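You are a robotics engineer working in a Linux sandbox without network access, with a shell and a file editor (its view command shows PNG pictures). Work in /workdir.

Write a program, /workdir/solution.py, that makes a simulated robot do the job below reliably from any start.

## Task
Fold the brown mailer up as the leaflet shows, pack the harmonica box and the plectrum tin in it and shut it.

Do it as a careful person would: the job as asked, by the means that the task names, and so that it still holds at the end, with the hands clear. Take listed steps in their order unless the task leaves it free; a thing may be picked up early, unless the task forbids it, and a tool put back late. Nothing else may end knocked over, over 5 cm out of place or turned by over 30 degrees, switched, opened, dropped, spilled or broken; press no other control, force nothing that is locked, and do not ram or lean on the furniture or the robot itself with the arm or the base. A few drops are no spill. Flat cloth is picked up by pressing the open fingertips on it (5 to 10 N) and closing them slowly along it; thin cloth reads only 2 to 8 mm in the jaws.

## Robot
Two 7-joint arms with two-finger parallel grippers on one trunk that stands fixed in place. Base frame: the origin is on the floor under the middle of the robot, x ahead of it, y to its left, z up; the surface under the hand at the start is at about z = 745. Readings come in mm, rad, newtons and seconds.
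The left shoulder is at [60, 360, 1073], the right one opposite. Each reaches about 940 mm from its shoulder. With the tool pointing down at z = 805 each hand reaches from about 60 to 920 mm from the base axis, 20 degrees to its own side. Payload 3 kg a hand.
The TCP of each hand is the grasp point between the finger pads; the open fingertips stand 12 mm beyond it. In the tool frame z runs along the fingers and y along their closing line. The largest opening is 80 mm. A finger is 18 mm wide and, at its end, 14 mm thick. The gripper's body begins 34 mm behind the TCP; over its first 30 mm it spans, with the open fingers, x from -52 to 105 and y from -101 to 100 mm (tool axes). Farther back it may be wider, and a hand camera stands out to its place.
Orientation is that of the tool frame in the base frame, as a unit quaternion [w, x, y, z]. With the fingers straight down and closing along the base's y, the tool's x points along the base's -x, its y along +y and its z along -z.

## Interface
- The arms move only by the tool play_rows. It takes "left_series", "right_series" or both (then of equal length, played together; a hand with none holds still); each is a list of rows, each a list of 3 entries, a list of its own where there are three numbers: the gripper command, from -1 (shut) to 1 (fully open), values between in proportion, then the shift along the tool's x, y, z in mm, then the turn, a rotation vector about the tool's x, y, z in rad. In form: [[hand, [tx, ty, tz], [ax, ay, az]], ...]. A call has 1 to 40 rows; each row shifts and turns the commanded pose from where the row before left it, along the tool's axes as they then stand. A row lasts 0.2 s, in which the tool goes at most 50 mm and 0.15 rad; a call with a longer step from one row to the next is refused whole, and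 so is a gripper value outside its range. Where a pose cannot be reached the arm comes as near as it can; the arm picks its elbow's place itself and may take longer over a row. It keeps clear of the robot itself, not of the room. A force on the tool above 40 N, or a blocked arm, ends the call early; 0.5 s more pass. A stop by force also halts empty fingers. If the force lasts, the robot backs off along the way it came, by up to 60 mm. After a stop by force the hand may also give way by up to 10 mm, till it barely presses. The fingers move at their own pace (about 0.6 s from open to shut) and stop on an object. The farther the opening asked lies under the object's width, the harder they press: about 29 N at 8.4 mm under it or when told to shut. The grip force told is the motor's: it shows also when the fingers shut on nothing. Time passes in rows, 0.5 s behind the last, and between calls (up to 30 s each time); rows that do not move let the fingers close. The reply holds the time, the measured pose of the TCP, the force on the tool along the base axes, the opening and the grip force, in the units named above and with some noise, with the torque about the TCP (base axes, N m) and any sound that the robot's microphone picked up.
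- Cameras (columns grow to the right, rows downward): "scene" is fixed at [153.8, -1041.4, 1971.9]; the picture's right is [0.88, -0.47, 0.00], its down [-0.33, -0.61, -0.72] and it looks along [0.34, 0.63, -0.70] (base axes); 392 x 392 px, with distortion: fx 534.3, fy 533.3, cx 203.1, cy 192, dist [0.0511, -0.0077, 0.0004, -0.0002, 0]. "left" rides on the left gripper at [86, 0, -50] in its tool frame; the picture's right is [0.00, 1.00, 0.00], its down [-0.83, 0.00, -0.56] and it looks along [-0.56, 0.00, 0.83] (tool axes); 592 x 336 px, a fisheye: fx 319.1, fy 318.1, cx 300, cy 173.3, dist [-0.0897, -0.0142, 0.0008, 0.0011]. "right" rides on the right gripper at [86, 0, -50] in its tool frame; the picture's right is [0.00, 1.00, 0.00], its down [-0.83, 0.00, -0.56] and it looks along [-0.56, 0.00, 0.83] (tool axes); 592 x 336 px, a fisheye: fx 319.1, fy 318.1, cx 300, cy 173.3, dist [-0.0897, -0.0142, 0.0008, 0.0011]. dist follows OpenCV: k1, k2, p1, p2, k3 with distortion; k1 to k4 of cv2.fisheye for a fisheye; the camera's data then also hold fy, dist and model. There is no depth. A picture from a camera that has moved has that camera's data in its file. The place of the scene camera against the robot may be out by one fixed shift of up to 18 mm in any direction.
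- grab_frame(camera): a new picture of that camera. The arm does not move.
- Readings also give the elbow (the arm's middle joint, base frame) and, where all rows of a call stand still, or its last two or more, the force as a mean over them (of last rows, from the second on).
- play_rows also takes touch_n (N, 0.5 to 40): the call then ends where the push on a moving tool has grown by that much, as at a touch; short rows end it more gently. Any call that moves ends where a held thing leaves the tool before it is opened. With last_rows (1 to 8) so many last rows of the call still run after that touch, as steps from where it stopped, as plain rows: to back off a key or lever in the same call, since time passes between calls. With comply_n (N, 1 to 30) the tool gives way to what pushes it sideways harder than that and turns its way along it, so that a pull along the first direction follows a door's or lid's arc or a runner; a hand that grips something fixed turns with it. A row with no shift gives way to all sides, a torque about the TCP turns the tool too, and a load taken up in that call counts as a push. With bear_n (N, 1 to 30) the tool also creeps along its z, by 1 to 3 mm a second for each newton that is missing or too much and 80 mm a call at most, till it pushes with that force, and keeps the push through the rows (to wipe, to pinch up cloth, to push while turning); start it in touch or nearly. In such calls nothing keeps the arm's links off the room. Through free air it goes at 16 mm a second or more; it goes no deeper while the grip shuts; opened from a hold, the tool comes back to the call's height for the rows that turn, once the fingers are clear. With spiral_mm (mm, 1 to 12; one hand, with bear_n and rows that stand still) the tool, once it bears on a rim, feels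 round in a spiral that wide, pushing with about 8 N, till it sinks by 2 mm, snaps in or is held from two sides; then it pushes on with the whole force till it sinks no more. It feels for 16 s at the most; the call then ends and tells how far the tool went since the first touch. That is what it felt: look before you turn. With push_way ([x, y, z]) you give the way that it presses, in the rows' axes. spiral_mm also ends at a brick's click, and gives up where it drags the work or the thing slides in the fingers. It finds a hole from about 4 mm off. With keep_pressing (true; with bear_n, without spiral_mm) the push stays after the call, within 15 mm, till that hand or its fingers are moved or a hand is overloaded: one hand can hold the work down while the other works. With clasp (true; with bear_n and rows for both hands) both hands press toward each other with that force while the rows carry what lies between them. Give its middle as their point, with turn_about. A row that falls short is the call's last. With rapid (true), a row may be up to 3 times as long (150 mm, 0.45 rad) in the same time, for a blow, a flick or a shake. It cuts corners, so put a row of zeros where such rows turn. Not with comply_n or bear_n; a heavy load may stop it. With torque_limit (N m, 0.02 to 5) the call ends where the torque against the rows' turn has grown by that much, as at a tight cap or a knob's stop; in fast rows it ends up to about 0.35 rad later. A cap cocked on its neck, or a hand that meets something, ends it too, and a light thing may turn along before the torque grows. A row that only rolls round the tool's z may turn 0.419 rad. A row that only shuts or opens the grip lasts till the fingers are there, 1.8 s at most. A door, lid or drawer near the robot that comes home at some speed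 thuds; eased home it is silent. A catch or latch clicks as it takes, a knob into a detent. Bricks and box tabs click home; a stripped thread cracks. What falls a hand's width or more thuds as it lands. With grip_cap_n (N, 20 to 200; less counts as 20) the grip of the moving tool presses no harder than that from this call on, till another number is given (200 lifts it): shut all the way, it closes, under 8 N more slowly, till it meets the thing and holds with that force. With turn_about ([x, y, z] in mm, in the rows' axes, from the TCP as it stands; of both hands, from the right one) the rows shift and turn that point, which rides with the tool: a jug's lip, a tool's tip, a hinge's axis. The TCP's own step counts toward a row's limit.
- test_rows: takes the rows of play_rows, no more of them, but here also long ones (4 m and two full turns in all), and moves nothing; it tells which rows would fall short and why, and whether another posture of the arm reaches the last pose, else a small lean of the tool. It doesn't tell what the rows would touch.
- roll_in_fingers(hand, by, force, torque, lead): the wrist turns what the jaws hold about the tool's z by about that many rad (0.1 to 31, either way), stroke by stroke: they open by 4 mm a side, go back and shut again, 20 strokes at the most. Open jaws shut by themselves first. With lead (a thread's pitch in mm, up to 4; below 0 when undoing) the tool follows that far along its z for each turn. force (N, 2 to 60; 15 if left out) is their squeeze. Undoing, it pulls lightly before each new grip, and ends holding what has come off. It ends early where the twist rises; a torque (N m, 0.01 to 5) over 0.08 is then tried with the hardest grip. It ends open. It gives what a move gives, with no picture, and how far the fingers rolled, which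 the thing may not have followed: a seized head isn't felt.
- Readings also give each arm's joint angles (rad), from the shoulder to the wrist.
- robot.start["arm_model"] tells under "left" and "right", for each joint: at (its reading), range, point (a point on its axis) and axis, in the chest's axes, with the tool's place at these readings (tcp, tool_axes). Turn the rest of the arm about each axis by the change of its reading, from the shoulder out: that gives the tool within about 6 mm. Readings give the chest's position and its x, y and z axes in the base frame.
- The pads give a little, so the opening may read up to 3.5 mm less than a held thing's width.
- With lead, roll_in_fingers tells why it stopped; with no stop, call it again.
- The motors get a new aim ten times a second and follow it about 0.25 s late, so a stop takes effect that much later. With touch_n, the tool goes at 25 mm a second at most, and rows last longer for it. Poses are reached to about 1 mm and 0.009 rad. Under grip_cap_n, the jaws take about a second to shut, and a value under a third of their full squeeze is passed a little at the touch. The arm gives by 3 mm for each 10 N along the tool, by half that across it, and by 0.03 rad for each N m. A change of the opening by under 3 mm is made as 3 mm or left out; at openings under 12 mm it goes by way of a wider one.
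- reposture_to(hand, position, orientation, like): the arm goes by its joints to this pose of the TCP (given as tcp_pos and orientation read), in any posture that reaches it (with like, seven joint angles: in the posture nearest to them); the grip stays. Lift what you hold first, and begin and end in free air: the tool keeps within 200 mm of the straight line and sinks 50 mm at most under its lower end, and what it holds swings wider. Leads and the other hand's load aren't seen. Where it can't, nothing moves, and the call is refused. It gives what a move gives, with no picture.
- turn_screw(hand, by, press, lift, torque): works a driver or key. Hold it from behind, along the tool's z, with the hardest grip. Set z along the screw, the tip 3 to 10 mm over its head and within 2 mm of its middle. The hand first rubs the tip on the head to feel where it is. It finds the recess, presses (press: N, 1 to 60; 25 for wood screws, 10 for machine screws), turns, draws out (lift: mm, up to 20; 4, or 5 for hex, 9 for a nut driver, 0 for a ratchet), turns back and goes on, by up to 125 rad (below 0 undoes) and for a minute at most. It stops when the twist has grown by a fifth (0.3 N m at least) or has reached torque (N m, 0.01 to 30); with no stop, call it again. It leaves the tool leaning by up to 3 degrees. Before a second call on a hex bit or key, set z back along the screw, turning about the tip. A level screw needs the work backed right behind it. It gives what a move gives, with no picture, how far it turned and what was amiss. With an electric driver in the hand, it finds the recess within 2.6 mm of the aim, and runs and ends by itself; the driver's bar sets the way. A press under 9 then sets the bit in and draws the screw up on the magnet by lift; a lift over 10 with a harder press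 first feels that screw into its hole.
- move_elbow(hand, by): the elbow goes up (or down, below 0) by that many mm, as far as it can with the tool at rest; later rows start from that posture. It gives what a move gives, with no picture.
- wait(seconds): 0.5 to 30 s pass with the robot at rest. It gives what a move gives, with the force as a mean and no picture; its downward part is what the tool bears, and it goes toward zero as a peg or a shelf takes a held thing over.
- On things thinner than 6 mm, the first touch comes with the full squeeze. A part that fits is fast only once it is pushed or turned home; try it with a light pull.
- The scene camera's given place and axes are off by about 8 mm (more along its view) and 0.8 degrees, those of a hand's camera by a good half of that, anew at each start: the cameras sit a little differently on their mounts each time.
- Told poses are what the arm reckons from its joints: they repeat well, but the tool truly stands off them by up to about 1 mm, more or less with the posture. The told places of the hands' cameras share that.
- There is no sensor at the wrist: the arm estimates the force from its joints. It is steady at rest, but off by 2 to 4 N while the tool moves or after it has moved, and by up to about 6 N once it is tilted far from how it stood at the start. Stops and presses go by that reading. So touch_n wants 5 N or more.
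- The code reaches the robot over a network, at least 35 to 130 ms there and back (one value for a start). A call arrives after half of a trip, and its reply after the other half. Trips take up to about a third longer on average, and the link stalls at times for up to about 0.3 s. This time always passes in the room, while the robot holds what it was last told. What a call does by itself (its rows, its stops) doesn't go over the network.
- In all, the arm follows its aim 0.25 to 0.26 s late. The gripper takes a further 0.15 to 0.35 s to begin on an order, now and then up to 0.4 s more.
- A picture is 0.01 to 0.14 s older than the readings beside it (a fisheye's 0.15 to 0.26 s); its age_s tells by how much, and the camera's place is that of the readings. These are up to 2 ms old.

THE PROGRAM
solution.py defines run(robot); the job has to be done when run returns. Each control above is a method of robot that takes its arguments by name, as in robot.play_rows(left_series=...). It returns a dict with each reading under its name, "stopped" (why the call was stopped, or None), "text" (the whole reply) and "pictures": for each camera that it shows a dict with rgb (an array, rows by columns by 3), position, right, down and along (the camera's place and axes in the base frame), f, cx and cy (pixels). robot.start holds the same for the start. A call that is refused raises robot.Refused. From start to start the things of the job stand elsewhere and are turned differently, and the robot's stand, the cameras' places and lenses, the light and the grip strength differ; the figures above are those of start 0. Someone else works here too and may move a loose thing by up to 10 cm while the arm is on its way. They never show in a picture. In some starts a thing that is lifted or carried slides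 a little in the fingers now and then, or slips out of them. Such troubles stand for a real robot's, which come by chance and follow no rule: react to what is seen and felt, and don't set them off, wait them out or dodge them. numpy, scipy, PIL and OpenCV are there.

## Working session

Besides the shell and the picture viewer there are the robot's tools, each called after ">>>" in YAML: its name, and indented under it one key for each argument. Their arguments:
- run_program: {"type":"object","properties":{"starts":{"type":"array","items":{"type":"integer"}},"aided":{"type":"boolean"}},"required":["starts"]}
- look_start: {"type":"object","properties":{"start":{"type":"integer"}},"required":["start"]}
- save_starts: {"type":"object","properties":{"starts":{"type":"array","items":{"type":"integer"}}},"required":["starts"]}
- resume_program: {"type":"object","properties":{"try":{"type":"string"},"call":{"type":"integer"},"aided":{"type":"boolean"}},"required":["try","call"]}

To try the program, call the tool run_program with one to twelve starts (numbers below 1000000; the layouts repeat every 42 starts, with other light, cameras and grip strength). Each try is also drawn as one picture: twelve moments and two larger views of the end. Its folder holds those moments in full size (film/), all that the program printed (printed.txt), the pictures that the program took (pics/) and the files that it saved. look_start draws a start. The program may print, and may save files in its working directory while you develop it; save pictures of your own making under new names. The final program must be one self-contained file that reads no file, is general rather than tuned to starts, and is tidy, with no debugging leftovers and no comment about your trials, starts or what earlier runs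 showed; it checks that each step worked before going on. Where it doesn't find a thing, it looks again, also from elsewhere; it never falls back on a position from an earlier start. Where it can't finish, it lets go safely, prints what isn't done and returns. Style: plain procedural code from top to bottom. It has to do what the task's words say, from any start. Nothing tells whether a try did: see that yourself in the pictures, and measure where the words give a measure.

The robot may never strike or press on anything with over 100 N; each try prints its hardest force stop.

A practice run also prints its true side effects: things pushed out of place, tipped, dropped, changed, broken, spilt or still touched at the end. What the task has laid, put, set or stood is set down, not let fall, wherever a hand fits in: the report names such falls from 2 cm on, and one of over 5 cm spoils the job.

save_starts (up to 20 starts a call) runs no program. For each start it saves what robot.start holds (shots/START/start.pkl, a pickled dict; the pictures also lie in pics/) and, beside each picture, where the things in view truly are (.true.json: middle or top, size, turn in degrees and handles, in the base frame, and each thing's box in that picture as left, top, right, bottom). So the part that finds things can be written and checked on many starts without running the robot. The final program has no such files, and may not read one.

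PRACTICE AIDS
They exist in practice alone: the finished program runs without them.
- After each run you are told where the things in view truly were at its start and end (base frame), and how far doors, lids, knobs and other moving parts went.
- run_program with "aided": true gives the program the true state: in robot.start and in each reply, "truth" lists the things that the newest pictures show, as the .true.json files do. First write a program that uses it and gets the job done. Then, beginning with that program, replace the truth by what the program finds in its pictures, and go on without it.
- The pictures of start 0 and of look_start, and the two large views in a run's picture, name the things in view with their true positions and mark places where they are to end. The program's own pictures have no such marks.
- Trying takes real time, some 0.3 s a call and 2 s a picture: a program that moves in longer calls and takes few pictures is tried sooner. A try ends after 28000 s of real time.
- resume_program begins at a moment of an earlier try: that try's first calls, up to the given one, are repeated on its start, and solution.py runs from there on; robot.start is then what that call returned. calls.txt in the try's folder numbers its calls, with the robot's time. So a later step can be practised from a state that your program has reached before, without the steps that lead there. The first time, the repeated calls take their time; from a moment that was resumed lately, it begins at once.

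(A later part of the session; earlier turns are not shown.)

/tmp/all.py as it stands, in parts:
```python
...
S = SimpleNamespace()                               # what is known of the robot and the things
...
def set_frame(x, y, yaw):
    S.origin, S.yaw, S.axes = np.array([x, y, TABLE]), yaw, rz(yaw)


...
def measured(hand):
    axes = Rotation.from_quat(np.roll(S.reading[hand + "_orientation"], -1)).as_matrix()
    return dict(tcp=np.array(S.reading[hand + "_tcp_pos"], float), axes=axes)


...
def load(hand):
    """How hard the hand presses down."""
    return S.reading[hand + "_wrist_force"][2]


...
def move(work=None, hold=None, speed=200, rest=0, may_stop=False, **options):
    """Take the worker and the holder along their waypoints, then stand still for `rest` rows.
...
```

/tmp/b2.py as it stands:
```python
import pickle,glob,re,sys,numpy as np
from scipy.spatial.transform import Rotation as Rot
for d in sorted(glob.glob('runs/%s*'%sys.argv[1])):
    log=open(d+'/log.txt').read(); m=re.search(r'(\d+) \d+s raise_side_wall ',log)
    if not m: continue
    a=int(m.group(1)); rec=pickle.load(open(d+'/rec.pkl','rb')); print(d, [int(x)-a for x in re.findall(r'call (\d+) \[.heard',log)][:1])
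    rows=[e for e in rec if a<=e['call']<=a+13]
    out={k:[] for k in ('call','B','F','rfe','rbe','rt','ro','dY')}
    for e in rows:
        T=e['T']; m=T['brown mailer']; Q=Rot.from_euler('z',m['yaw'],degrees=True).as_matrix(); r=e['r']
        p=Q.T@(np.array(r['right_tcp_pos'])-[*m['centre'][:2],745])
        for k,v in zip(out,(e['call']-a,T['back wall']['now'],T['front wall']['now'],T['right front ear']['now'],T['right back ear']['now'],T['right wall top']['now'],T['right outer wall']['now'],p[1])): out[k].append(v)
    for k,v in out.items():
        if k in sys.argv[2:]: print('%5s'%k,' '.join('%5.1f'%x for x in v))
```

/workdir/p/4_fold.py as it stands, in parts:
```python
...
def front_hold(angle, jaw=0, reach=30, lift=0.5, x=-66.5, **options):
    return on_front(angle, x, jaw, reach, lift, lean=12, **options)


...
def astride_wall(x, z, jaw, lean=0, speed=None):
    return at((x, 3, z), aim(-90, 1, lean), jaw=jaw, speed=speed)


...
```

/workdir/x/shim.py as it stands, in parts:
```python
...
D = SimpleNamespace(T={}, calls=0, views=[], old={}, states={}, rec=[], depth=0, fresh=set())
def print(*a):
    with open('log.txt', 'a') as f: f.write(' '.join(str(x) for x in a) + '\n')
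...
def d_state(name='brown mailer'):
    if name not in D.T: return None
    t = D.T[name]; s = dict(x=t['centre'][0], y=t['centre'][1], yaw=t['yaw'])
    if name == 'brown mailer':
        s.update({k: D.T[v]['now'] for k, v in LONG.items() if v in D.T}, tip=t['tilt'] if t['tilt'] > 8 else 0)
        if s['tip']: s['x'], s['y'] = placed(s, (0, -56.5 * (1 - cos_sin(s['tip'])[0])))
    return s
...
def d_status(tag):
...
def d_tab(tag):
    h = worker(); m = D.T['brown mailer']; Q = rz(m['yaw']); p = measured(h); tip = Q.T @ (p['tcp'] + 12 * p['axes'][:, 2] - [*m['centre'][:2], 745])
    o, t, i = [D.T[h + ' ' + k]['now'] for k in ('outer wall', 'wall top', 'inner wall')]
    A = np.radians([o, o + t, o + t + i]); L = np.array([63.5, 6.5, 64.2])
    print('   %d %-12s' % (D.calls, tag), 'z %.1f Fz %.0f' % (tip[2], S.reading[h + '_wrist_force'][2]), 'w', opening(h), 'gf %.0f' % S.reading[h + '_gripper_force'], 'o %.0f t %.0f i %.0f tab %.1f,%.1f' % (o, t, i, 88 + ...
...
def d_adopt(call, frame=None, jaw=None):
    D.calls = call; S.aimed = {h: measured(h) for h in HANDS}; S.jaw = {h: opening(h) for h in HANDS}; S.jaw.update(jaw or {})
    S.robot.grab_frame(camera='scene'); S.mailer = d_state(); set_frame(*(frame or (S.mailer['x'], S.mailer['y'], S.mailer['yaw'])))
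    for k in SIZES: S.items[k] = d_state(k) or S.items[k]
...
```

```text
truly, at the start (base frame, mm): brown mailer middle [530.0, 52.0, 746.0], turned -92.0 degrees; harmonica box middle [702.0, 238.0, 756.0], turned 51.0 degrees; brown mailer inside top [534.0, 52.0, 748.0], turned -92.0 degrees; plectrum tin middle [644.0, -212.0, 754.0], turned -36.0 degrees; brown mailer left inner wall middle [537.0, 241.0, 746.0], turned to 0.0 degrees (shut 90.0, open 0.0); brown mailer left wall top middle [536.0, 207.0, 746.0], turned to 0.0 degrees (shut 90.0, open 0.0); brown mailer left front ear middle [448.0, 165.0, 746.0], turned to -0.0 degrees (shut 90.0, open 0.0); brown mailer left outer wall middle [535.0, 172.0, 746.0], turned to -0.0 degrees (shut 90.0, open 0.0); brown mailer left back ear middle [621.0, 159.0, 746.0], turned to 0.0 degrees (shut 90.0, open 0.0); brown mailer right inner wall middle [523.0, -137.0, 746.0], turned to 0.0 degrees (shut 90.0, open 0.0); brown mailer right wall top middle [525.0, -103.0, 746.0], turned to 0.0 degrees (shut 90.0, open 0.0); brown mailer front wall middle [443.0, 55.0, 746.0], turned to 0.0 degrees (shut 90.0, open 0.0); brown mailer right outer wall middle [526.0, -68.0, 746.0], turned to -0.0 degrees (shut 90.0, open 0.0); brown mailer right back ear middle [613.0, -61.0, 746.0], turned to 0.0 degrees (shut 90.0, open 0.0); reel table middle [515.0, -420.0, 752.0], turned -90.0 degrees; brown mailer right front ear middle [440.0, -55.0, 746.0], turned to -0.0 degrees (shut 90.0, open 0.0)
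truly, at the end (base frame, mm): brown mailer right wall top middle [479.0, -82.0, 810.0], turned to 87.3 degrees (shut 90.0, open 0.0); brown mailer left wall top middle [489.0, 88.0, 809.0], turned to 93.8 degrees (shut 90.0, open 0.0); brown mailer right outer wall middle [479.0, -86.0, 778.0], turned to 89.6 degrees (shut 90.0, open 0.0); reel nut middle [440.0, -405.0, 752.0], turned -90.0 degrees; brown mailer right inner wall middle [479.0, -78.0, 779.0], turned to 92.0 degrees (shut 90.0, open 0.0); brown mailer right lid wing middle [480.0, -69.0, 786.0], turned to 103.3 degrees (shut 90.0, open 0.0); reel table middle [515.0, -420.0, 752.0], turned -90.0 degrees; brown mailer left outer wall middle [489.0, 91.0, 778.0], turned to 89.6 degrees (shut 90.0, open 0.0); brown mailer left front ear middle [457.0, 90.0, 777.0], turned to 89.5 degrees (shut 90.0, open 0.0); brown mailer left lid wing middle [489.0, 74.0, 786.0], turned to 103.3 degrees (shut 90.0, open 0.0); brown mailer left inner wall middle [489.0, 84.0, 778.0], turned to 85.5 degrees (shut 90.0, open 0.0); brown mailer lid middle [484.0, 3.0, 808.0], turned to 90.0 degrees (shut 90.0, open 0.0); playback head middle [390.0, -485.0, 765.0], turned -90.0 degrees; brown mailer tuck flap middle [430.0, 6.0, 779.0], turned to 89.6 degrees (shut 90.0, open 0.0); brown mailer front wall middle [427.0, 6.0, 778.0], turned to 89.2 degrees (shut 90.0, open 0.0); roller cap middle [460.0, -500.0, 751.0], turned -90.0 degrees
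truly, parts that move: brown mailer left inner wall turns from 90 (shut) to 0 (open) degrees: 0 at the start, -0.9 to 108.1 on the way, 85.5 at the end; brown mailer left wall top turns from 90 (shut) to 0 (open) degrees: 0 at the start, -1.1 to 99.3 on the way, 93.8 at the end; brown mailer left front ear turns from 90 (shut) to 0 (open) degrees: -0 at the start, -0 to 154.6 on the way, 89.5 at the end; brown mailer left outer wall turns from 90 (shut) to 0 (open) degrees: -0 at the start, -3.2 to 90.4 on the way, 89.6 at the end; brown mailer left back ear turns from 90 (shut) to 0 (open) degrees: 0 at the start, -0.7 to 169.2 on the way, 89.5 at the end; brown mailer right inner wall turns from 90 (shut) to 0 (open) degrees: 0 at the start, -0.5 to 112.7 on the way, 92 at the end; brown mailer right wall top turns from 90 (shut) to 0 (open) degrees: 0 at the start, -0.7 to 88.5 on the way, 87.3 at the end; brown mailer front wall turns from 90 (shut) to 0 (open) degrees: 0 at the start, -6.7 to 122.3 on the way, 89.2 at the end

start 436: the program ran to its end; ended at 556 s after 244 calls; force stops 1, the hardest at 40 N; side effects: none; picture: runs/059_start436/film.png
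truly, at the start (base frame, mm): brown mailer middle [510.0, 97.0, 746.0], turned -120.0 degrees; harmonica box middle [695.0, 312.0, 756.0], turned -98.0 degrees; brown mailer inside top [514.0, 95.0, 748.0], turned -120.0 degrees; plectrum tin middle [721.0, -260.0, 754.0], turned -157.0 degrees; brown mailer left inner wall middle [604.0, 261.0, 746.0], turned to 0.0 degrees (shut 90.0, open 0.0); brown mailer left wall top middle [587.0, 231.0, 746.0], turned to 0.0 degrees (shut 90.0, open 0.0); brown mailer left outer wall middle [570.0, 201.0, 746.0], turned to -0.0 degrees (shut 90.0, open 0.0); brown mailer right lid wing middle [612.0, -77.0, 746.0], turned to 0.0 degrees (shut 90.0, open 0.0); brown mailer left front ear middle [489.0, 235.0, 746.0], turned to -0.0 degrees (shut 90.0, open 0.0); brown mailer left back ear middle [640.0, 149.0, 746.0], turned to 0.0 degrees (shut 90.0, open 0.0); brown mailer right back ear middle [531.0, -42.0, 746.0], turned to 0.0 degrees (shut 90.0, open 0.0); brown mailer lid middle [662.0, 10.0, 746.0], turned to -0.0 degrees (shut 90.0, open 0.0); brown mailer tuck flap middle [734.0, -31.0, 746.0], turned to -0.0 degrees (shut 90.0, open 0.0); brown mailer back wall middle [587.0, 53.0, 746.0], turned to -0.0 degrees (shut 90.0, open 0.0); brown mailer left lid wing middle [712.0, 97.0, 746.0], turned to 0.0 degrees (shut 90.0, open 0.0); brown mailer right wall top middle [434.0, -38.0, 746.0], turned to 0.0 degrees (shut 90.0, open 0.0)
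truly, at the end (base frame, mm): brown mailer middle [482.0, 54.0, 746.0], turned -95.0 degrees; brown mailer right wall top middle [475.0, -31.0, 810.0], turned to 87.4 degrees (shut 90.0, open 0.0); brown mailer left wall top middle [489.0, 139.0, 809.0], turned to 93.8 degrees (shut 90.0, open 0.0); brown mailer right outer wall middle [475.0, -34.0, 778.0], turned to 89.6 degrees (shut 90.0, open 0.0); reel nut middle [490.0, -355.0, 752.0], turned -90.0 degrees; brown mailer right inner wall middle [476.0, -27.0, 779.0], turned to 92.0 degrees (shut 90.0, open 0.0); brown mailer right lid wing middle [477.0, -17.0, 786.0], turned to 103.3 degrees (shut 90.0, open 0.0); brown mailer left outer wall middle [489.0, 142.0, 778.0], turned to 89.6 degrees (shut 90.0, open 0.0); brown mailer left lid wing middle [488.0, 125.0, 786.0], turned to 103.3 degrees (shut 90.0, open 0.0); brown mailer left inner wall middle [488.0, 135.0, 778.0], turned to 85.5 degrees (shut 90.0, open 0.0); reel table middle [565.0, -370.0, 752.0], turned -90.0 degrees; brown mailer lid middle [482.0, 54.0, 809.0], turned to 89.4 degrees (shut 90.0, open 0.0); playback head middle [440.0, -435.0, 765.0], turned -90.0 degrees; brown mailer tuck flap middle [428.0, 58.0, 781.0], turned to 90.2 degrees (shut 90.0, open 0.0); brown mailer front wall middle [425.0, 58.0, 778.0], turned to 89.2 degrees (shut 90.0, open 0.0); roller cap middle [510.0, -450.0, 751.0], turned -90.0 degrees
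truly, parts that move: brown mailer left inner wall turns from 90 (shut) to 0 (open) degrees: 0 at the start, -0.4 to 109.3 on the way, 85.5 at the end; brown mailer left wall top turns from 90 (shut) to 0 (open) degrees: 0 at the start, -0.6 to 99.3 on the way, 93.8 at the end; brown mailer left outer wall turns from 90 (shut) to 0 (open) degrees: -0 at the start, -2.4 to 90.4 on the way, 89.6 at the end; brown mailer right lid wing turns from 90 (shut) to 0 (open) degrees: 0 at the start, 0 to 172 on the way, 103.3 at the end; brown mailer left front ear turns from 90 (shut) to 0 (open) degrees: -0 at the start, -0 to 155.5 on the way, 89.5 at the end; brown mailer left back ear turns from 90 (shut) to 0 (open) degrees: 0 at the start, -0.8 to 171.6 on the way, 89.5 at the end; brown mailer right back ear turns from 90 (shut) to 0 (open) degrees: 0 at the start, -0.8 to 170.2 on the way, 89.5 at the end; brown mailer lid turns from 90 (shut) to 0 (open) degrees: -0 at the start, -106 to 89.4 on the way, 89.4 at the end

start 437: the program ran to its end; ended at 606 s after 267 calls; force stops 2, the hardest at 40 N; side effects: none; picture: runs/059_start437/film.png
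truly, at the start (base frame, mm): brown mailer middle [565.0, 7.0, 746.0], turned -108.0 degrees; harmonica box middle [808.0, 171.0, 756.0], turned -96.0 degrees; brown mailer inside top [569.0, 6.0, 748.0], turned -108.0 degrees; plectrum tin middle [824.0, -276.0, 754.0], turned 84.0 degrees; brown mailer left inner wall middle [624.0, 187.0, 746.0], turned to 0.0 degrees (shut 90.0, open 0.0); brown mailer left wall top middle [613.0, 155.0, 746.0], turned to 0.0 degrees (shut 90.0, open 0.0); brown mailer left outer wall middle [602.0, 122.0, 746.0], turned to -0.0 degrees (shut 90.0, open 0.0); brown mailer left front ear middle [517.0, 139.0, 746.0], turned to -0.0 degrees (shut 90.0, open 0.0); brown mailer left back ear middle [682.0, 85.0, 746.0], turned to 0.0 degrees (shut 90.0, open 0.0); brown mailer right inner wall middle [507.0, -172.0, 746.0], turned to 0.0 degrees (shut 90.0, open 0.0); brown mailer right wall top middle [517.0, -140.0, 746.0], turned to 0.0 degrees (shut 90.0, open 0.0); brown mailer right outer wall middle [528.0, -107.0, 746.0], turned to -0.0 degrees (shut 90.0, open 0.0); brown mailer right front ear middle [449.0, -70.0, 746.0], turned to -0.0 degrees (shut 90.0, open 0.0); brown mailer front wall middle [482.0, 35.0, 746.0], turned to 0.0 degrees (shut 90.0, open 0.0); brown mailer right back ear middle [614.0, -124.0, 746.0], turned to 0.0 degrees (shut 90.0, open 0.0); brown mailer left lid wing middle [763.0, 49.0, 746.0], turned to 0.0 degrees (shut 90.0, open 0.0)
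truly, at the end (base frame, mm): brown mailer right wall top middle [524.0, -80.0, 810.0], turned to 88.1 degrees (shut 90.0, open 0.0); brown mailer left wall top middle [524.0, 90.0, 809.0], turned to 94.0 degrees (shut 90.0, open 0.0); brown mailer right outer wall middle [524.0, -83.0, 778.0], turned to 89.6 degrees (shut 90.0, open 0.0); brown mailer right inner wall middle [524.0, -76.0, 779.0], turned to 91.3 degrees (shut 90.0, open 0.0); brown mailer right lid wing middle [524.0, -66.0, 786.0], turned to 103.3 degrees (shut 90.0, open 0.0); brown mailer left outer wall middle [524.0, 94.0, 778.0], turned to 89.6 degrees (shut 90.0, open 0.0); brown mailer left lid wing middle [525.0, 77.0, 786.0], turned to 103.3 degrees (shut 90.0, open 0.0); brown mailer left inner wall middle [524.0, 87.0, 778.0], turned to 85.3 degrees (shut 90.0, open 0.0); reel nut middle [540.0, -455.0, 752.0], turned -90.0 degrees; brown mailer lid middle [525.0, 5.0, 808.0], turned to 90.4 degrees (shut 90.0, open 0.0); reel table middle [615.0, -470.0, 752.0], turned -90.0 degrees; brown mailer tuck flap middle [470.0, 5.0, 779.0], turned to 89.2 degrees (shut 90.0, open 0.0); brown mailer front wall middle [467.0, 5.0, 778.0], turned to 89.3 degrees (shut 90.0, open 0.0); brown mailer back wall middle [580.0, 5.0, 778.0], turned to 90.8 degrees (shut 90.0, open 0.0); playback head middle [490.0, -535.0, 765.0], turned -90.0 degrees; roller cap middle [560.0, -550.0, 751.0], turned -90.0 degrees
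truly, parts that move: brown mailer left inner wall turns from 90 (shut) to 0 (open) degrees: 0 at the start, -0.5 to 106.4 on the way, 85.3 at the end; brown mailer left wall top turns from 90 (shut) to 0 (open) degrees: 0 at the start, -0.7 to 99.2 on the way, 94 at the end; brown mailer left outer wall turns from 90 (shut) to 0 (open) degrees: -0 at the start, -2.7 to 90.4 on the way, 89.6 at the end; brown mailer left front ear turns from 90 (shut) to 0 (open) degrees: -0 at the start, -0 to 154.4 on the way, 89.5 at the end; brown mailer left back ear turns from 90 (shut) to 0 (open) degrees: 0 at the start, -0.8 to 171.5 on the way, 89.5 at the end; brown mailer right inner wall turns from 90 (shut) to 0 (open) degrees: 0 at the start, -0.6 to 116 on the way, 91.3 at the end; brown mailer right wall top turns from 90 (shut) to 0 (open) degrees: 0 at the start, -0.8 to 89.2 on the way, 88.1 at the end; brown mailer right outer wall turns from 90 (shut) to 0 (open) degrees: -0 at the start, -2.6 to 90.4 on the way, 89.6 at the end

start 438: the program ran to its end; ended at 619 s after 269 calls; force stops 0; side effects: none; picture: runs/059_start438/film.png
truly, at the start (base frame, mm): brown mailer middle [519.0, -75.0, 746.0], turned -70.0 degrees; harmonica box middle [705.0, 154.0, 756.0], turned -171.0 degrees; brown mailer inside top [523.0, -74.0, 748.0], turned -70.0 degrees; plectrum tin middle [721.0, -270.0, 754.0], turned -59.0 degrees; reel table middle [565.0, -470.0, 752.0], turned -90.0 degrees; reel nut middle [490.0, -455.0, 752.0], turned -90.0 degrees; brown mailer right inner wall middle [585.0, -252.0, 746.0], turned to 0.0 degrees (shut 90.0, open 0.0); brown mailer left lid wing middle [648.0, 80.0, 746.0], turned to 0.0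 degrees (shut 90.0, open 0.0); brown mailer right wall top middle [573.0, -220.0, 746.0], turned to 0.0 degrees (shut 90.0, open 0.0); brown mailer left back ear middle [562.0, 58.0, 746.0], turned to 0.0 degrees (shut 90.0, open 0.0); brown mailer right front ear middle [476.0, -208.0, 746.0], turned to -0.0 degrees (shut 90.0, open 0.0); brown mailer right outer wall middle [561.0, -188.0, 746.0], turned to -0.0 degrees (shut 90.0, open 0.0); guide roller middle [575.0, -550.0, 754.0], turned -90.0 degrees; playback head middle [440.0, -535.0, 765.0], turned -90.0 degrees; empty reel middle [690.0, -502.0, 750.0], turned -90.0 degrees; roller cap middle [510.0, -550.0, 751.0], turned -90.0 degrees
truly, at the end (base frame, mm): brown mailer right wall top middle [475.0, -80.0, 810.0], turned to 87.5 degrees (shut 90.0, open 0.0); brown mailer left wall top middle [477.0, 91.0, 809.0], turned to 93.7 degrees (shut 90.0, open 0.0); brown mailer right outer wall middle [475.0, -83.0, 778.0], turned to 89.6 degrees (shut 90.0, open 0.0); brown mailer right inner wall middle [475.0, -76.0, 779.0], turned to 91.8 degrees (shut 90.0, open 0.0); brown mailer right lid wing middle [476.0, -66.0, 786.0], turned to 103.3 degrees (shut 90.0, open 0.0); brown mailer left outer wall middle [477.0, 94.0, 778.0], turned to 89.6 degrees (shut 90.0, open 0.0); brown mailer left lid wing middle [477.0, 77.0, 786.0], turned to 103.3 degrees (shut 90.0, open 0.0); brown mailer left front ear middle [445.0, 91.0, 777.0], turned to 89.5 degrees (shut 90.0, open 0.0); brown mailer left inner wall middle [477.0, 87.0, 778.0], turned to 85.6 degrees (shut 90.0, open 0.0); reel nut middle [490.0, -455.0, 752.0], turned -90.0 degrees; brown mailer lid middle [476.0, 5.0, 808.0], turned to 90.2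 degrees (shut 90.0, open 0.0); reel table middle [565.0, -470.0, 752.0], turned -90.0 degrees; brown mailer tuck flap middle [422.0, 6.0, 779.0], turned to 89.4 degrees (shut 90.0, open 0.0); brown mailer front wall middle [419.0, 6.0, 778.0], turned to 89.3 degrees (shut 90.0, open 0.0); brown mailer back wall middle [532.0, 5.0, 778.0], turned to 91.0 degrees (shut 90.0, open 0.0); playback head middle [440.0, -535.0, 765.0], turned -90.0 degrees
truly, parts that move: brown mailer right inner wall turns from 90 (shut) to 0 (open) degrees: 0 at the start, -0.7 to 116.1 on the way, 91.8 at the end; brown mailer left lid wing turns from 90 (shut) to 0 (open) degrees: 0 at the start, 0 to 172 on the way, 103.3 at the end; brown mailer right wall top turns from 90 (shut) to 0 (open) degrees: 0 at the start, -0.9 to 88.8 on the way, 87.5 at the end; brown mailer left back ear turns from 90 (shut) to 0 (open) degrees: 0 at the start, -1.1 to 172 on the way, 89.5 at the end; brown mailer right front ear turns from 90 (shut) to 0 (open) degrees: -0 at the start, -0 to 153 on the way, 89.5 at the end; brown mailer right outer wall turns from 90 (shut) to 0 (open) degrees: -0 at the start, -3 to 90.4 on the way, 89.6 at the end; brown mailer front wall turns from 90 (shut) to 0 (open) degrees: 0 at the start, -6.2 to 122.9 on the way, 89.3 at the end; brown mailer left inner wall turns from 90 (shut) to 0 (open) degrees: 0 at the start, -0.7 to 108.7 on the way, 85.6 at the end
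```

```bash
cd /workdir; for d in runs/059_*; do echo $d $(grep -h "FAILED\|CRASH\|DONE\|Trouble\|LOST" $d/log.txt | cut -c1-110); done; sed -i 's/a<=e\[.call.\]<=a+13/a<=e["call"]<=a+15/' /tmp/b2.py; python3 /tmp/b2.py 059 F B rt | cut -c1-110
```

```text
runs/059_start421 DONE
runs/059_start423 195 443s FAILED the tabs of the right inner wall do not click home |l w3.1 |r e9,2,-12 > B=69 rfe=87 ro=51 rt=
runs/059_start430 DONE
runs/059_start432 166 386s FAILED the tabs of the right inner wall do not click home |l w2.9 > B=69 rfe=86 ro=51 rt=40 ri=69
runs/059_start433 179 394s FAILED the tabs of the right inner wall do not click home |l w2.9 > B=69 rfe=87 ro=51 rt=40 ri=69
runs/059_start434 DONE
runs/059_start435 DONE
runs/059_start436 DONE
runs/059_start437 DONE
runs/059_start438 DONE
runs/059_start459 DONE
runs/059_start461 162 370s FAILED the tabs of the right inner wall do not click home |l F-3,-3,7 w3.0 > B=67 lbe=88 rfe=87 ro=52
runs/059_start421 [14]
    B  91.1  90.4  90.5  90.5  90.5  90.5  82.2  81.2  81.4  81.9  82.0  82.3  82.5  83.0  86.9  87.0
    F  91.4  91.4  91.3  91.3  91.3  91.3  90.3  90.0  90.0  90.0  90.0  90.3  90.4  90.3  90.2  90.2
   rt   6.3   4.6  77.7  77.9  76.7  74.2  73.1  72.6  70.5  67.1  61.5  70.9  69.9  78.8  80.7  80.7
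runs/059_start423 []
    B  91.4  90.7  90.9  90.8  90.8  90.8  83.3  80.8  81.0  81.8  81.8  81.9  82.0  82.1  82.4
    F  91.7  91.7  91.3  91.3  91.3  91.3  91.2  90.1  90.0  90.1  90.2  90.2  90.3  90.3  90.3
   rt   7.1   5.6  72.8  74.2  74.6  73.8  73.4  69.7  67.9  66.6  61.0  64.5  64.5  65.8  68.8
runs/059_start430 [16]
    B  91.6  90.8  90.9  90.9  90.8  90.8  85.0  82.3  82.1  82.3  82.2  82.4  82.5  82.9  83.3  83.4
    F  91.2  91.3  91.3  91.3  91.3  91.3  91.3  90.4  90.3  90.2  90.3  90.2  90.3  90.3  90.2  90.2
   rt   7.1   5.4  76.9  78.9  77.0  74.0  73.1  77.6  72.3  66.9  61.2  69.9  70.0  77.4  79.1  79.3
runs/059_start432 []
    B  91.1  89.3  89.4  89.4  89.4  89.4  82.7  81.1  81.2  82.0  82.1  82.2  81.9  82.1  82.2
    F  91.5  91.5  91.3  91.3  91.3  91.3  90.5  90.1  90.2  90.4  90.3  90.2  90.2  90.2  90.2
   rt   6.8   5.1  72.5  76.9  76.6  74.1  73.6  71.5  70.0  69.2  64.4  67.7  66.8  72.2  71.8
runs/059_start433 []
    B  91.6  90.7  90.9  90.9  90.8  90.8  84.8  81.4  81.5  81.9  81.9  82.2  82.0  82.2  82.2  82.2
    F  91.6  91.6  91.3  91.3  91.3  91.3  91.3  90.1  90.0  90.1  90.1  90.0  90.1  90.1  90.1  90.0
   rt   8.8   6.9  73.9  75.3  76.0  74.1  73.5  73.0  70.3  65.9  60.8  68.6  67.5  71.5  70.5  70.4
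runs/059_start434 [17]
    B  91.1  90.3  90.4  90.3  90.3  90.4  82.4  81.6  81.7  82.0  82.0  82.2  82.3  82.4  82.5  82.6
    F  91.4  91.4  91.3  91.3  91.3  91.2  90.5  90.3  90.3  90.1  90.1  90.1  90.1  90.1  90.1  90.1
   rt   6.2   4.7  77.5  78.6  76.6  75.6  75.3  74.8  72.5  68.1  61.7  67.8  67.5  69.6  70.5  71.0
runs/059_start435 [13]
    B  91.8  91.1  91.1  91.1  91.1  91.1  83.8  83.3  82.9  82.4  82.3  82.6  82.8  87.2  87.5  87.6
    F  91.4  91.4  91.3  91.3  91.3  91.3  90.5  90.2  90.2  90.1  90.1  90.1  90.2  90.2  90.2  90.2
   rt   6.6   5.1  72.8  74.2  75.7  74.2  73.8  84.0  75.4  67.9  67.2  72.9  75.2  80.3  88.5  87.4
runs/059_start436 [17]
    B  91.5  90.9  91.1  91.1  91.1  88.2  82.8  82.0  81.8  82.1  82.0  82.4  82.6
    F  91.6  91.7  91.3  91.2  91.2  91.3  90.4  90.1  90.2  90.2  90.2  90.2  90.2
   rt   6.4   4.3  72.8  81.2  82.2  72.1  72.2  77.3  72.7  66.7  61.5  71.0  71.1
runs/059_start437 [15]
    B  91.3  90.6  90.7  90.7  90.7  90.7  82.8  81.7  81.8  82.2  82.0  82.3  82.5  82.9  83.3  86.2
    F  91.4  91.5  91.3  91.3  91.2  91.2  89.8  89.8  89.8  90.0  90.0  89.9  90.0  90.0  90.0  90.0
   rt  10.1   8.4  74.7  75.4  79.5  80.0  79.4  76.0  74.1  66.9  63.8  70.4  70.8  76.9  79.4  79.9
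runs/059_start438 [13]
    B  91.8  91.0  91.1  91.1  91.1  91.1  82.8  82.7  82.8  82.4  82.2  82.5  82.8  84.5  87.6  87.6
    F  91.4  91.4  91.3  91.2  91.2  91.2  90.2  90.2  90.5  90.3  90.3  90.3  90.4  90.3  90.3  90.4
   rt   6.6   4.8  73.6  80.3  80.7  80.8  80.2  82.4  79.7  67.7  63.7  72.7  73.9  80.3  88.8  87.7
runs/059_start459 [18]
    B  91.8  90.8  90.9  87.9  87.9  87.9  82.9  82.5  82.2  82.5  82.4  82.7
    F  91.5  91.6  91.3  91.3  91.2  91.2  90.2  90.1  89.9  90.0  90.0  90.0
   rt  12.5  10.5  71.2  71.3  73.4  76.1  76.2  79.7  74.0  71.9  68.7  75.7
runs/059_start461 []
    B  91.1  90.1  90.6  90.6  90.5  90.5  82.5  80.8  80.9  81.3  81.6  82.0  81.9  82.1  82.2  82.2
    F  92.0  92.1  91.3  91.3  91.3  91.3  90.2  90.2  90.3  90.4  90.4  90.4  90.5  90.4  90.4  90.4
   rt   6.4   4.9  70.4  70.7  72.3  72.0  71.1  68.8  66.7  66.4  61.0  65.7  65.0  72.6  72.2  72.1
```

```bash
cd /workdir; for s in 461 423 434; do sed -n '/step 3/,/hold_upright/p' runs/059_start$s/log.txt | cut -c1-150 | head -32; done; grep -h square_wings runs/059*/log.txt | cut -c1-100; cat /tmp/b.py
```

```text
#### step 3 fold_side_walls from call 105
109 253s hold_leaning_front |l F2,3,6 w3.0 |r F0,-3,16 e0,0,6 > F=81 M3,2,1 y0 t0
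114 270s straighten_walls |l F0,0,6 w3.0 > F=92 B=91 M3,-1,1 y0 t1
      seen ok 0.04 -0.5,-0.1,0.1 B 90/91; lbe 60/87; rbe 78/88
121 286s raise_side_wall |l F-2,0,6 w3.0 > rfe=89 ro=86 rt=6 ri=6
126 295s roll_inner_wall |l F-1,1,6 w3.0 > lbe=90 ro=89 rt=72 ri=97
   132 (11, 7)      z 22.8 Fz 32 w 9.5 gf 11 o 90 t 66 i 114 tab 81.6,3.4 B 82
   134 (16, 14.5)   z 22.1 Fz 17 w 15.2 gf 3 o 89 t 73 i 100 tab 74.0,3.4 B 82
   135 (16, 0)      z 22.0 Fz 16 w 14.5 gf 20 o 89 t 72 i 101 tab 74.3,3.4 B 82
   136 (11, 0)      z 22.0 Fz 29 w 14.5 gf 20 o 89 t 72 i 101 tab 74.6,3.4 B 82
   138 (12, 14.5)   z 22.2 Fz 25 w 15.5 gf 5 o 90 t 73 i 100 tab 73.3,3.4 B 82
   143 (10, 7)      z 22.6 Fz 32 w 9.5 gf 12 o 90 t 65 i 114 tab 81.5,3.5 B 82
   145 (16, 14.5)   z 22.3 Fz 14 w 15.2 gf 2 o 90 t 71 i 102 tab 73.8,3.6 B 82
   146 (16, 0)      z 22.2 Fz 15 w 13.2 gf 22 o 90 t 71 i 104 tab 75.9,3.3 B 82
   147 (11, 0)      z 22.2 Fz 28 w 13.2 gf 21 o 90 t 71 i 104 tab 76.2,3.3 B 82
   149 (12, 14.5)   z 21.7 Fz 25 w 16.0 gf 5 o 90 t 73 i 99 tab 72.6,3.4 B 82
   154 (9, 7)       z 22.8 Fz 36 w 9.2 gf 13 o 90 t 65 i 115 tab 81.9,3.5 B 82
   156 (16, 14.5)   z 22.2 Fz 16 w 15.2 gf 4 o 89 t 71 i 102 tab 73.8,3.5 B 82
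   157 (16, 0)      z 22.2 Fz 15 w 13.8 gf 19 o 90 t 72 i 102 tab 75.1,3.3 B 82
   158 (11, 0)      z 22.2 Fz 28 w 13.8 gf 18 o 90 t 71 i 103 tab 75.3,3.3 B 82
   160 (12, 14.5)   z 22.0 Fz 24 w 15.8 gf 0 o 90 t 71 i 101 tab 73.3,3.3 B 82
162 370s FAILED the tabs of the right inner wall do not click home |l F-3,-3,7 w3.0 > B=67 lbe=88 rfe=87 ro=52 rt=40 ri=69
latch_inner_wall:1240 < fold_side_wall:1248 < fold_side_walls:1470 < run:1651
#### step 3 fold_side_walls from call 136
140 319s hold_leaning_front |l w2.7 |r F0,-2,15 e0,2,6 > F=82
145 335s straighten_walls |l F0,-3,6 e0,1,3 w3.1 > F=92 B=91
      seen ok 0.05 -0.0,-1.0,-0.1 B 91/91
152 350s raise_side_wall |l e1,2,3 w3.1 > rfe=89 ro=86 rt=7 ri=6
157 358s roll_inner_wall |l e1,1,3 w3.1 > ro=89 rt=74 ri=96
   !! call 160 ['stopped in row 3 (right hand): the held thing left the tool; the commanded pose is now the measured one']
   164 (11, 7)      z 22.3 Fz 25 w 10.5 gf 15 o 90 t 64 i 115 tab 81.9,3.6 B 82
   166 (16, 14.5)   z 22.2 Fz 13 w 14.3 gf 5 o 90 t 66 i 107 tab 74.3,3.8 B 82
   167 (16, 0)      z 21.9 Fz 12 w 10.5 gf 20 o 90 t 69 i 111 tab 81.9,3.2 B 82
   168 (11, 0)      z 21.9 Fz 24 w 10.5 gf 20 o 90 t 69 i 111 tab 81.9,3.1 B 82
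   170 (12, 14.5)   z 21.9 Fz 20 w 13.6 gf 6 o 90 t 70 i 105 tab 75.7,3.3 B 82
   !! call 172 ['stopped in row 4 (right hand): the held thing left the tool; the commanded pose is now the measured one']
   176 (10, 7)      z 22.4 Fz 28 w 10.2 gf 15 o 90 t 61 i 118 tab 81.9,3.9 B 82
   178 (16, 14.5)   z 22.4 Fz 11 w 15.6 gf 4 o 90 t 65 i 107 tab 72.5,4.2 B 82
   179 (16, 0)      z 21.9 Fz 10 w 10.2 gf 21 o 90 t 68 i 112 tab 82.0,3.2 B 82
   180 (11, 0)      z 21.9 Fz 22 w 10.2 gf 21 o 90 t 68 i 112 tab 81.9,3.2 B 82
   182 (12, 14.5)   z 21.5 Fz 20 w 15.3 gf 6 o 90 t 71 i 101 tab 72.7,3.5 B 82
   187 (9, 7)       z 22.5 Fz 30 w 10.2 gf 14 o 90 t 62 i 118 tab 81.8,3.9 B 81
   189 (16, 14.5)   z 22.4 Fz 12 w 15.3 gf 4 o 90 t 65 i 107 tab 72.6,4.2 B 82
   190 (16, 0)      z 21.9 Fz 13 w 10.2 gf 21 o 90 t 68 i 112 tab 81.9,3.3 B 82
   191 (11, 0)      z 21.9 Fz 25 w 10.2 gf 21 o 90 t 68 i 112 tab 81.9,3.2 B 82
   193 (12, 14.5)   z 21.9 Fz 22 w 15.6 gf 7 o 90 t 69 i 102 tab 72.3,3.7 B 82
195 443s FAILED the tabs of the right inner wall do not click home |l w3.1 |r e9,2,-12 > B=69 rfe=87 ro=51 rt=40 ri=69
latch_inner_wall:1240 < fold_side_wall:1248 < fold_side_walls:1470 < run:1651
#### step 3 fold_side_walls from call 132
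136 316s hold_leaning_front |l w2.7 |r F0,-3,15 e0,1,5 > F=81 lfe=76
141 333s straighten_walls |l F-1,-1,8 w2.7 > F=92 B=90
      seen ok 0.03 1.0,0.0,-0.7 B 92/91; lfe 85/75
148 347s raise_side_wall |l F-1,0,6 e-1,1,3 w2.7 > rfe=89 ro=85 rt=6 ri=5 M-3,1,1 y0 t1
153 355s roll_inner_wall |l F2,0,7 e1,0,4 w2.7 > ro=89 rt=76 ri=95
   159 (11, 7)      z 22.3 Fz 28 w 9.4 gf 13 o 90 t 68 i 112 tab 82.0,3.2 B 82
   161 (16, 14.5)   z 22.2 Fz 16 w 14.4 gf 0 o 90 t 70 i 107 tab 78.1,3.2 B 82
   162 (16, 0)      z 22.1 Fz 14 w 9.4 gf 17 o 90 t 70 i 110 tab 82.0,3.0 B 82
   163 (11, 0)      z 22.0 Fz 28 w 9.4 gf 21 o 90 t 71 i 109 tab 82.0,2.9 B 83
   !! call 165 ['heard: click, click']
   165 (12, 14.5)   z 20.6 Fz 22 w 14.0 gf 0 o 90 t 81 i 99 tab 81.8,1.8 B 83
167 384s latch_inner_wall |l w2.7 > B=88 rt=82
      seen ok 0.08 -0.6,-0.2,0.7 lfe 85/77; rt 90/82; ri 90/97
172 396s hold_upright_front- |l w2.7 |r w2.7
201 460s square_wings |l F-4,1,11 e0,1,4 > lw=91 rw=93
217 496s square_wings |l F1,-1,17 e2,2,6 > lw=91 rw=94
236 549s square_wings |l F0,0,18 e2,2,6 > lw=92 rw=93
200 467s square_wings |l F3,-2,23 e2,1,6 > lw=91 lt=95 rw=93
199 460s square_wings |l F1,-1,17 e1,1,5 > lw=90 rw=94 M1,3,1 y0 t0
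215 489s square_wings |l F2,0,16 e2,2,7 > lw=89 rw=95
224 524s square_wings |l F-1,0,22 e1,2,7 > lw=92 rw=92
224 510s square_wings |l F4,2,14 e3,2,7 > lw=91 rw=94 M3,2,1 y0 t0
import pickle,glob,re,sys,numpy as np
from scipy.spatial.transform import Rotation as Rot
for d in sorted(glob.glob('runs/%s*'%sys.argv[1])):
    log=open(d+'/log.txt').read(); m=re.search(r'(\d+) \d+s hold_leaning_front',log)
    if not m: continue
    a=int(m.group(1)); rec=pickle.load(open(d+'/rec.pkl','rb')); print(d)
    rows=[e for e in rec if a-1<=e['call']<=a+26]
    out={k:[] for k in ('call','B','lbe','F','X','Z','face','Fz','rt','tilt')}
    for e in rows:
        T=e['T']; m=T['brown mailer']; Q=Rot.from_euler('z',m['yaw'],degrees=True).as_matrix(); r=e['r']
        R=Q.T@Rot.from_quat(np.roll(r['left_orientation'],-1)).as_matrix(); p=Q.T@(np.array(r['left_tcp_pos'])-[*m['centre'][:2],745])
        for k,v in zip(out,(e['call']-a,T['back wall']['now'],T['left back ear']['now'],T['front wall']['now'],p[0],p[2],90-np.degrees(np.arcsin(R[1,2])),r['left_wrist_force'][2],T['right wall top']['now'],m['tilt'])): out[k].append(v)
    for k,v in out.items(): print('%5s'%k,' '.join('%3.0f'%x for x in v))
```

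```bash
cd /workdir; python3 - <<'E'
import pickle,numpy as np
for s,c in ((461,116),(423,147)):
    rec=pickle.load(open('runs/059_start%d/rec.pkl'%s,'rb')); v=pickle.load(open('runs/059_start%d/views.pkl'%s,'rb'))[-1]
    print(s,v['call'],v['truth']['brown mailer']['centre'],v['truth']['brown mailer']['yaw'],v['belief'])
rec=pickle.load(open('runs/059_start435/rec.pkl','rb'))
print([(e['call'],round(e['r']['time_s']),e['T']['left lid wing']['now'],e['T']['right lid wing']['now']) for e in rec if 194<=e['call']<=212])
E
cat > x/e.py <<'E'
def fold_side_walls():
    S.side = 1; d_adopt(126); m = d_state(); print(m)
    tip = measured('right'); set_frame(m['x'], m['y'], m['yaw'])
    # frame in which the last waypoint of the roll is where the right hand is now
    p = astride_wall(82, 27, 18); print('offset', S.axes.T @ (tip['tcp'] - p['tcp']), S.axes.T @ (measured('left')['tcp'] - front_hold(92, facing=94.5)['tcp']))
    S.aimed = dict(right=p, left=front_hold(92, facing=94.5)); S.jaw = dict(right=18., left=0.); S.holding = True
    def go(tag, *path, **k):
        move(list(path), may_stop=True, **{'rest': 2, **k}); d_tab(tag); print('        ', d_status(''), 'F %.1f' % D.T['front wall']['now'])
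    go('open', astride_wall(80, 26, 34), speed=40)
    go('press', astride_wall(80, 15, 34), speed=10)
    go('drag2', astride_wall(78, 15, 34), speed=10)
    go('drag4', astride_wall(76, 15, 34), speed=10)
    go('drag6', astride_wall(74, 15, 34), speed=10)
    go('up', astride_wall(75, 26, 34), speed=30)
    go('lean', astride_wall(84, 27, 28, 8), astride_wall(86, 26, 32, 15), speed=60)
    go('pinch', astride_wall(90, 25, 0, 15), speed=15, rest=4)
    go('23', astride_wall(84.8, 23, 7), speed=40, rest=3)
    for z in (19, 17, 15, 13, 11):
        go(str(z), astride_wall(84.8, z, 7), speed=8)
    raise RuntimeError('end')
E
./mk extra=x/e.py resume=059_start461:3
```

```text
461 116 [460.0, -28.0, 747.0] -89.0 {'x': np.float64(461.03408518500214), 'y': np.float64(-25.307885846181616), 'yaw': np.float64(-89.04109885277285), 'back': 84, 'tip': 0, 'front': 91, 'lid': np.float64(1.0577796519612648), 'tuck': np.float64(-0.9265814581012495), 'right front ear': np.float64(82.40745141895832), 'right back ear': np.float64(77.92557339251485), 'right wing': np.float64(1.254191405213009), 'right outer': np.float64(0.9838275300940227), 'right top': np.float64(1.9186848752818664), 'right inner': np.float64(0.818047143297493), 'left front ear': np.float64(85.150300910411), 'left back ear': np.float64(59.635893614848136), 'left wing': np.float64(3.995835039379808), 'left outer': np.float64(4.827845590154443), 'left top': np.float64(-1.4082949630921453), 'left inner': np.float64(-2.5571627430211716)}
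423 147 [465.0, 102.0, 748.0] -90.0 {'x': np.float64(463.92846547766203), 'y': np.float64(103.04912950729431), 'yaw': np.float64(-89.93160923231865), 'back': 84, 'tip': 0, 'front': 91, 'lid': np.float64(-0.5499392270245587), 'tuck': np.float64(0.05708066400595897), 'right front ear': np.float64(82.8107497508865), 'right back ear': np.float64(88.42780200487697), 'right wing': np.float64(1.2038168022106668), 'right outer': np.float64(0.9380956160762237), 'right top': np.float64(0.4386247446628091), 'right inner': np.float64(-0.5480275042145853), 'left front ear': np.float64(85.08662339110452), 'left back ear': np.float64(85.84653556014179), 'left wing': np.float64(1.313446052899191), 'left outer': np.float64(0.937665884721014), 'left top': np.float64(1.6062782828911595), 'left inner': np.float64(-0.3874137759114434)}
[(194, 454, 103.4, 103.4), (195, 456, 103.4, 103.4), (197, 460, 103.4, 103.4), (198, 462, 103.4, 93.1), (199, 465, 90.9, 93.1), (200, 467, 90.9, 93.1), (201, 468, 90.9, 93.1), (202, 471, 90.9, 93.1), (204, 472, 90.9, 93.1), (205, 474, 90.9, 93.1), (206, 477, 90.9, 93.1), (207, 482, 90.9, 93.1), (208, 484, 90.9, 93.1), (209, 485, 90.9, 93.1), (210, 487, 90.9, 103.6), (211, 489, 90.9, 103.6)]
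resume 059_start461 call 105
```

>>> resume_program:
  try: "059_start461"
  call: 126
  aided: true

```text
start 461: the program ran to its end; ended at 317 s after 15 calls; force stops 0; side effects: band mailer front is still touched; band mailer right side is still touched; band mailer right inner is still touched; band mailer left back ear is still touched; band mailer right roll is still touched; picture: runs/060_start461/film.png
truly, at the start (base frame, mm): brown mailer middle [454.0, -134.0, 746.0], turned -98.0 degrees; harmonica box middle [606.0, 133.0, 756.0], turned 47.0 degrees; brown mailer inside top [458.0, -134.0, 748.0], turned -98.0 degrees; plectrum tin middle [629.0, -355.0, 754.0], turned 94.0 degrees; brown mailer left inner wall middle [481.0, 54.0, 746.0], turned to 0.0 degrees (shut 90.0, open 0.0); brown mailer left wall top middle [476.0, 20.0, 746.0], turned to 0.0 degrees (shut 90.0, open 0.0); brown mailer left outer wall middle [471.0, -15.0, 746.0], turned to -0.0 degrees (shut 90.0, open 0.0); brown mailer right inner wall middle [428.0, -321.0, 746.0], turned to 0.0 degrees (shut 90.0, open 0.0); brown mailer left back ear middle [555.0, -37.0, 746.0], turned to 0.0 degrees (shut 90.0, open 0.0); brown mailer left front ear middle [384.0, -13.0, 746.0], turned to -0.0 degrees (shut 90.0, open 0.0); brown mailer right wall top middle [433.0, -287.0, 746.0], turned to 0.0 degrees (shut 90.0, open 0.0); brown mailer right outer wall middle [437.0, -252.0, 746.0], turned to -0.0 degrees (shut 90.0, open 0.0); brown mailer right back ear middle [525.0, -255.0, 746.0], turned to 0.0 degrees (shut 90.0, open 0.0); brown mailer right front ear middle [353.0, -230.0, 746.0], turned to -0.0 degrees (shut 90.0, open 0.0); brown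 mailer left lid wing middle [641.0, -59.0, 746.0], turned to 0.0 degrees (shut 90.0, open 0.0); reel nut middle [390.0, -505.0, 752.0], turned -90.0 degrees
truly, at the end (base frame, mm): brown mailer middle [462.0, -27.0, 746.0], turned -89.0 degrees; harmonica box middle [624.0, 193.0, 756.0], turned -90.0 degrees; brown mailer inside top [466.0, -27.0, 748.0], turned -89.0 degrees; plectrum tin middle [629.0, -355.0, 754.0], turned 94.0 degrees; brown mailer right outer wall middle [464.0, -116.0, 778.0], turned to 90.0 degrees (shut 90.0, open 0.0); brown mailer right inner wall middle [464.0, -109.0, 781.0], turned to 110.4 degrees (shut 90.0, open 0.0); brown mailer right back ear middle [495.0, -112.0, 777.0], turned to 89.6 degrees (shut 90.0, open 0.0); brown mailer right front ear middle [433.0, -113.0, 776.0], turned to 89.6 degrees (shut 90.0, open 0.0); brown mailer right wall top middle [464.0, -112.0, 811.0], turned to 69.6 degrees (shut 90.0, open 0.0); brown mailer left front ear middle [429.0, 62.0, 776.0], turned to 79.3 degrees (shut 90.0, open 0.0); brown mailer front wall middle [406.0, -29.0, 778.0], turned to 91.3 degrees (shut 90.0, open 0.0); brown mailer left outer wall middle [459.0, 93.0, 747.0], turned to 0.7 degrees (shut 90.0, open 0.0); brown mailer left back ear middle [492.0, 59.0, 777.0], turned to 89.6 degrees (shut 90.0, open 0.0); brown mailer back wall middle [519.0, -26.0, 778.0], turned to 89.5 degrees (shut 90.0, open 0.0); brown mailer right lid wing middle [521.0, -126.0, 865.0], turned to 0.0 degrees (shut 90.0, open 0.0); brown mailer left wall top middle [458.0, 128.0, 747.0], turned to -0.1 degrees (shut 90.0, open 0.0)
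truly, parts that move: brown mailer left inner wall turns from 90 (shut) to 0 (open) degrees: 0 at the start, 0 to 0.2 on the way, 0.1 at the end; brown mailer left wall top turns from 90 (shut) to 0 (open) degrees: 0 at the start, -0.1 to 0 on the way, -0.1 at the end; brown mailer left outer wall turns from 90 (shut) to 0 (open) degrees: -0 at the start, -0.2 to 14.5 on the way, 0.7 at the end; brown mailer right inner wall turns from 90 (shut) to 0 (open) degrees: 0 at the start, -0.2 to 113.6 on the way, 110.4 at the end; brown mailer left back ear turns from 90 (shut) to 0 (open) degrees: 0 at the start, -0.8 to 169.9 on the way, 89.6 at the end; brown mailer left front ear turns from 90 (shut) to 0 (open) degrees: -0 at the start, -0 to 155.3 on the way, 79.3 at the end; brown mailer right wall top turns from 90 (shut) to 0 (open) degrees: 0 at the start, -0.4 to 90.3 on the way, 69.6 at the end; brown mailer right outer wall turns from 90 (shut) to 0 (open) degrees: -0 at the start, -1.9 to 90.5 on the way, 90 at the end
```

```bash
cd /workdir; cat $(ls -d runs/* | tail -1)/log.txt | cut -c1-170
```

```text
#### step 3 fold_side_walls from call 105
{'x': 462.0, 'y': -28.0, 'yaw': -89.0, 'front': 91.3, 'back': 90.5, 'lid': 0.5, 'tuck': 1.3, 'left front ear': 79.3, 'left back ear': 90.4, 'left wing': 0.0, 'left outer'
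offset [-0.8 -2.   0.1] [-2.6 -0.8  2.5]
   128 open         z 26.3 Fz 1 w 33.8 gf 1 o 88 t 68 i 88 tab 56.7,9.4 B 90
         128 297s  |l F-2,-1,6 e-3,-1,2 w3.0 > F=91 B=90 lfe=79 lbe=90 rfe=89 rbe=89 ro=88 rt=68 ri=88 F 91.3
   129 press        z 21.5 Fz 18 w 33.8 gf 0 o 88 t 77 i 81 tab 58.2,7.6 B 90
         129 299s  |l e-3,-1,1 w3.0 |r F3,-5,18 e-1,-2,7 > rt=77 ri=81 F 91.3
   130 drag2        z 21.5 Fz 19 w 33.8 gf 0 o 88 t 77 i 81 tab 57.9,7.6 B 90
         130 300s  |l e-3,-1,1 w3.0 |r F8,-5,19 e1,-2,7 F 91.3
   131 drag4        z 20.1 Fz 15 w 33.8 gf 0 o 90 t 90 i 66 tab 55.1,6.2 B 90
         131 301s  |l e-3,-1,1 w3.0 |r F4,-1,15 e-1,-2,5 > rt=90 ri=66 F 91.2
   132 drag6        z 20.0 Fz 15 w 33.8 gf 0 o 90 t 90 i 65 tab 54.5,6.4 B 90
         132 302s  |l e-3,-1,1 w3.0 |r F9,-3,15 e1,-2,5 F 91.2
   133 up           z 26.1 Fz -1 w 33.8 gf 0 o 89 t 82 i 71 tab 51.9,10.0 B 90
         133 304s  |l e-3,-1,2 w3.0 > rt=82 ri=71 F 91.2
   134 lean         z 26.1 Fz -1 w 32.0 gf 0 o 89 t 81 i 87 tab 68.2,3.6 B 90
         134 306s  |l F0,2,7 e-3,-1,3 w3.0 > ri=87 F 91.2
   135 pinch        z 25.9 Fz 3 w 13.2 gf 21 o 90 t 69 i 111 tab 81.9,3.2 B 90
         135 307s  |l F4,1,6 e-2,0,3 w3.0 |r w13.2 > rt=69 ri=111 F 91.3
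   136 23           z 24.1 Fz 4 w 9.2 gf 11 o 90 t 66 i 114 tab 81.9,3.4 B 90
         136 310s  |l F-1,0,6 e-3,0,2 w3.0 |r w9.2 F 91.4
   137 19           z 23.3 Fz 13 w 9.2 gf 10 o 90 t 67 i 113 tab 82.0,3.3 B 90
         137 312s  |l e-3,-1,2 w3.0 |r F4,-5,13 e0,-2,4 w9.2 F 91.3
   138 17           z 22.7 Fz 15 w 9.2 gf 11 o 90 t 68 i 112 tab 81.9,3.3 B 90
         138 313s  |l e-3,-1,2 w3.0 |r F4,-4,15 e0,-2,6 w9.2 F 91.3
   139 15           z 22.5 Fz 19 w 9.2 gf 10 o 90 t 68 i 112 tab 82.0,3.2 B 90
         139 314s  |l e-3,-1,2 w3.0 |r F5,-3,19 e0,-2,8 w9.2 F 91.3
   140 13           z 22.4 Fz 24 w 9.2 gf 10 o 90 t 69 i 111 tab 81.9,3.1 B 90
         140 316s  |l e-3,-1,2 w3.0 |r F6,-5,24 e0,-2,9 w9.2 F 91.3
   141 11           z 22.4 Fz 30 w 9.2 gf 10 o 90 t 70 i 110 tab 81.9,3.1 B 90
         141 317s  |l e-3,-1,2 w3.0 |r F7,-6,30 e0,-2,11 w9.2 F 91.3
141 317s FAILED end |l e-3,-1,2 w3.0 |r F7,-6,30 e0,-2,11 w9.2
fold_side_walls:1550 < run:1671
```

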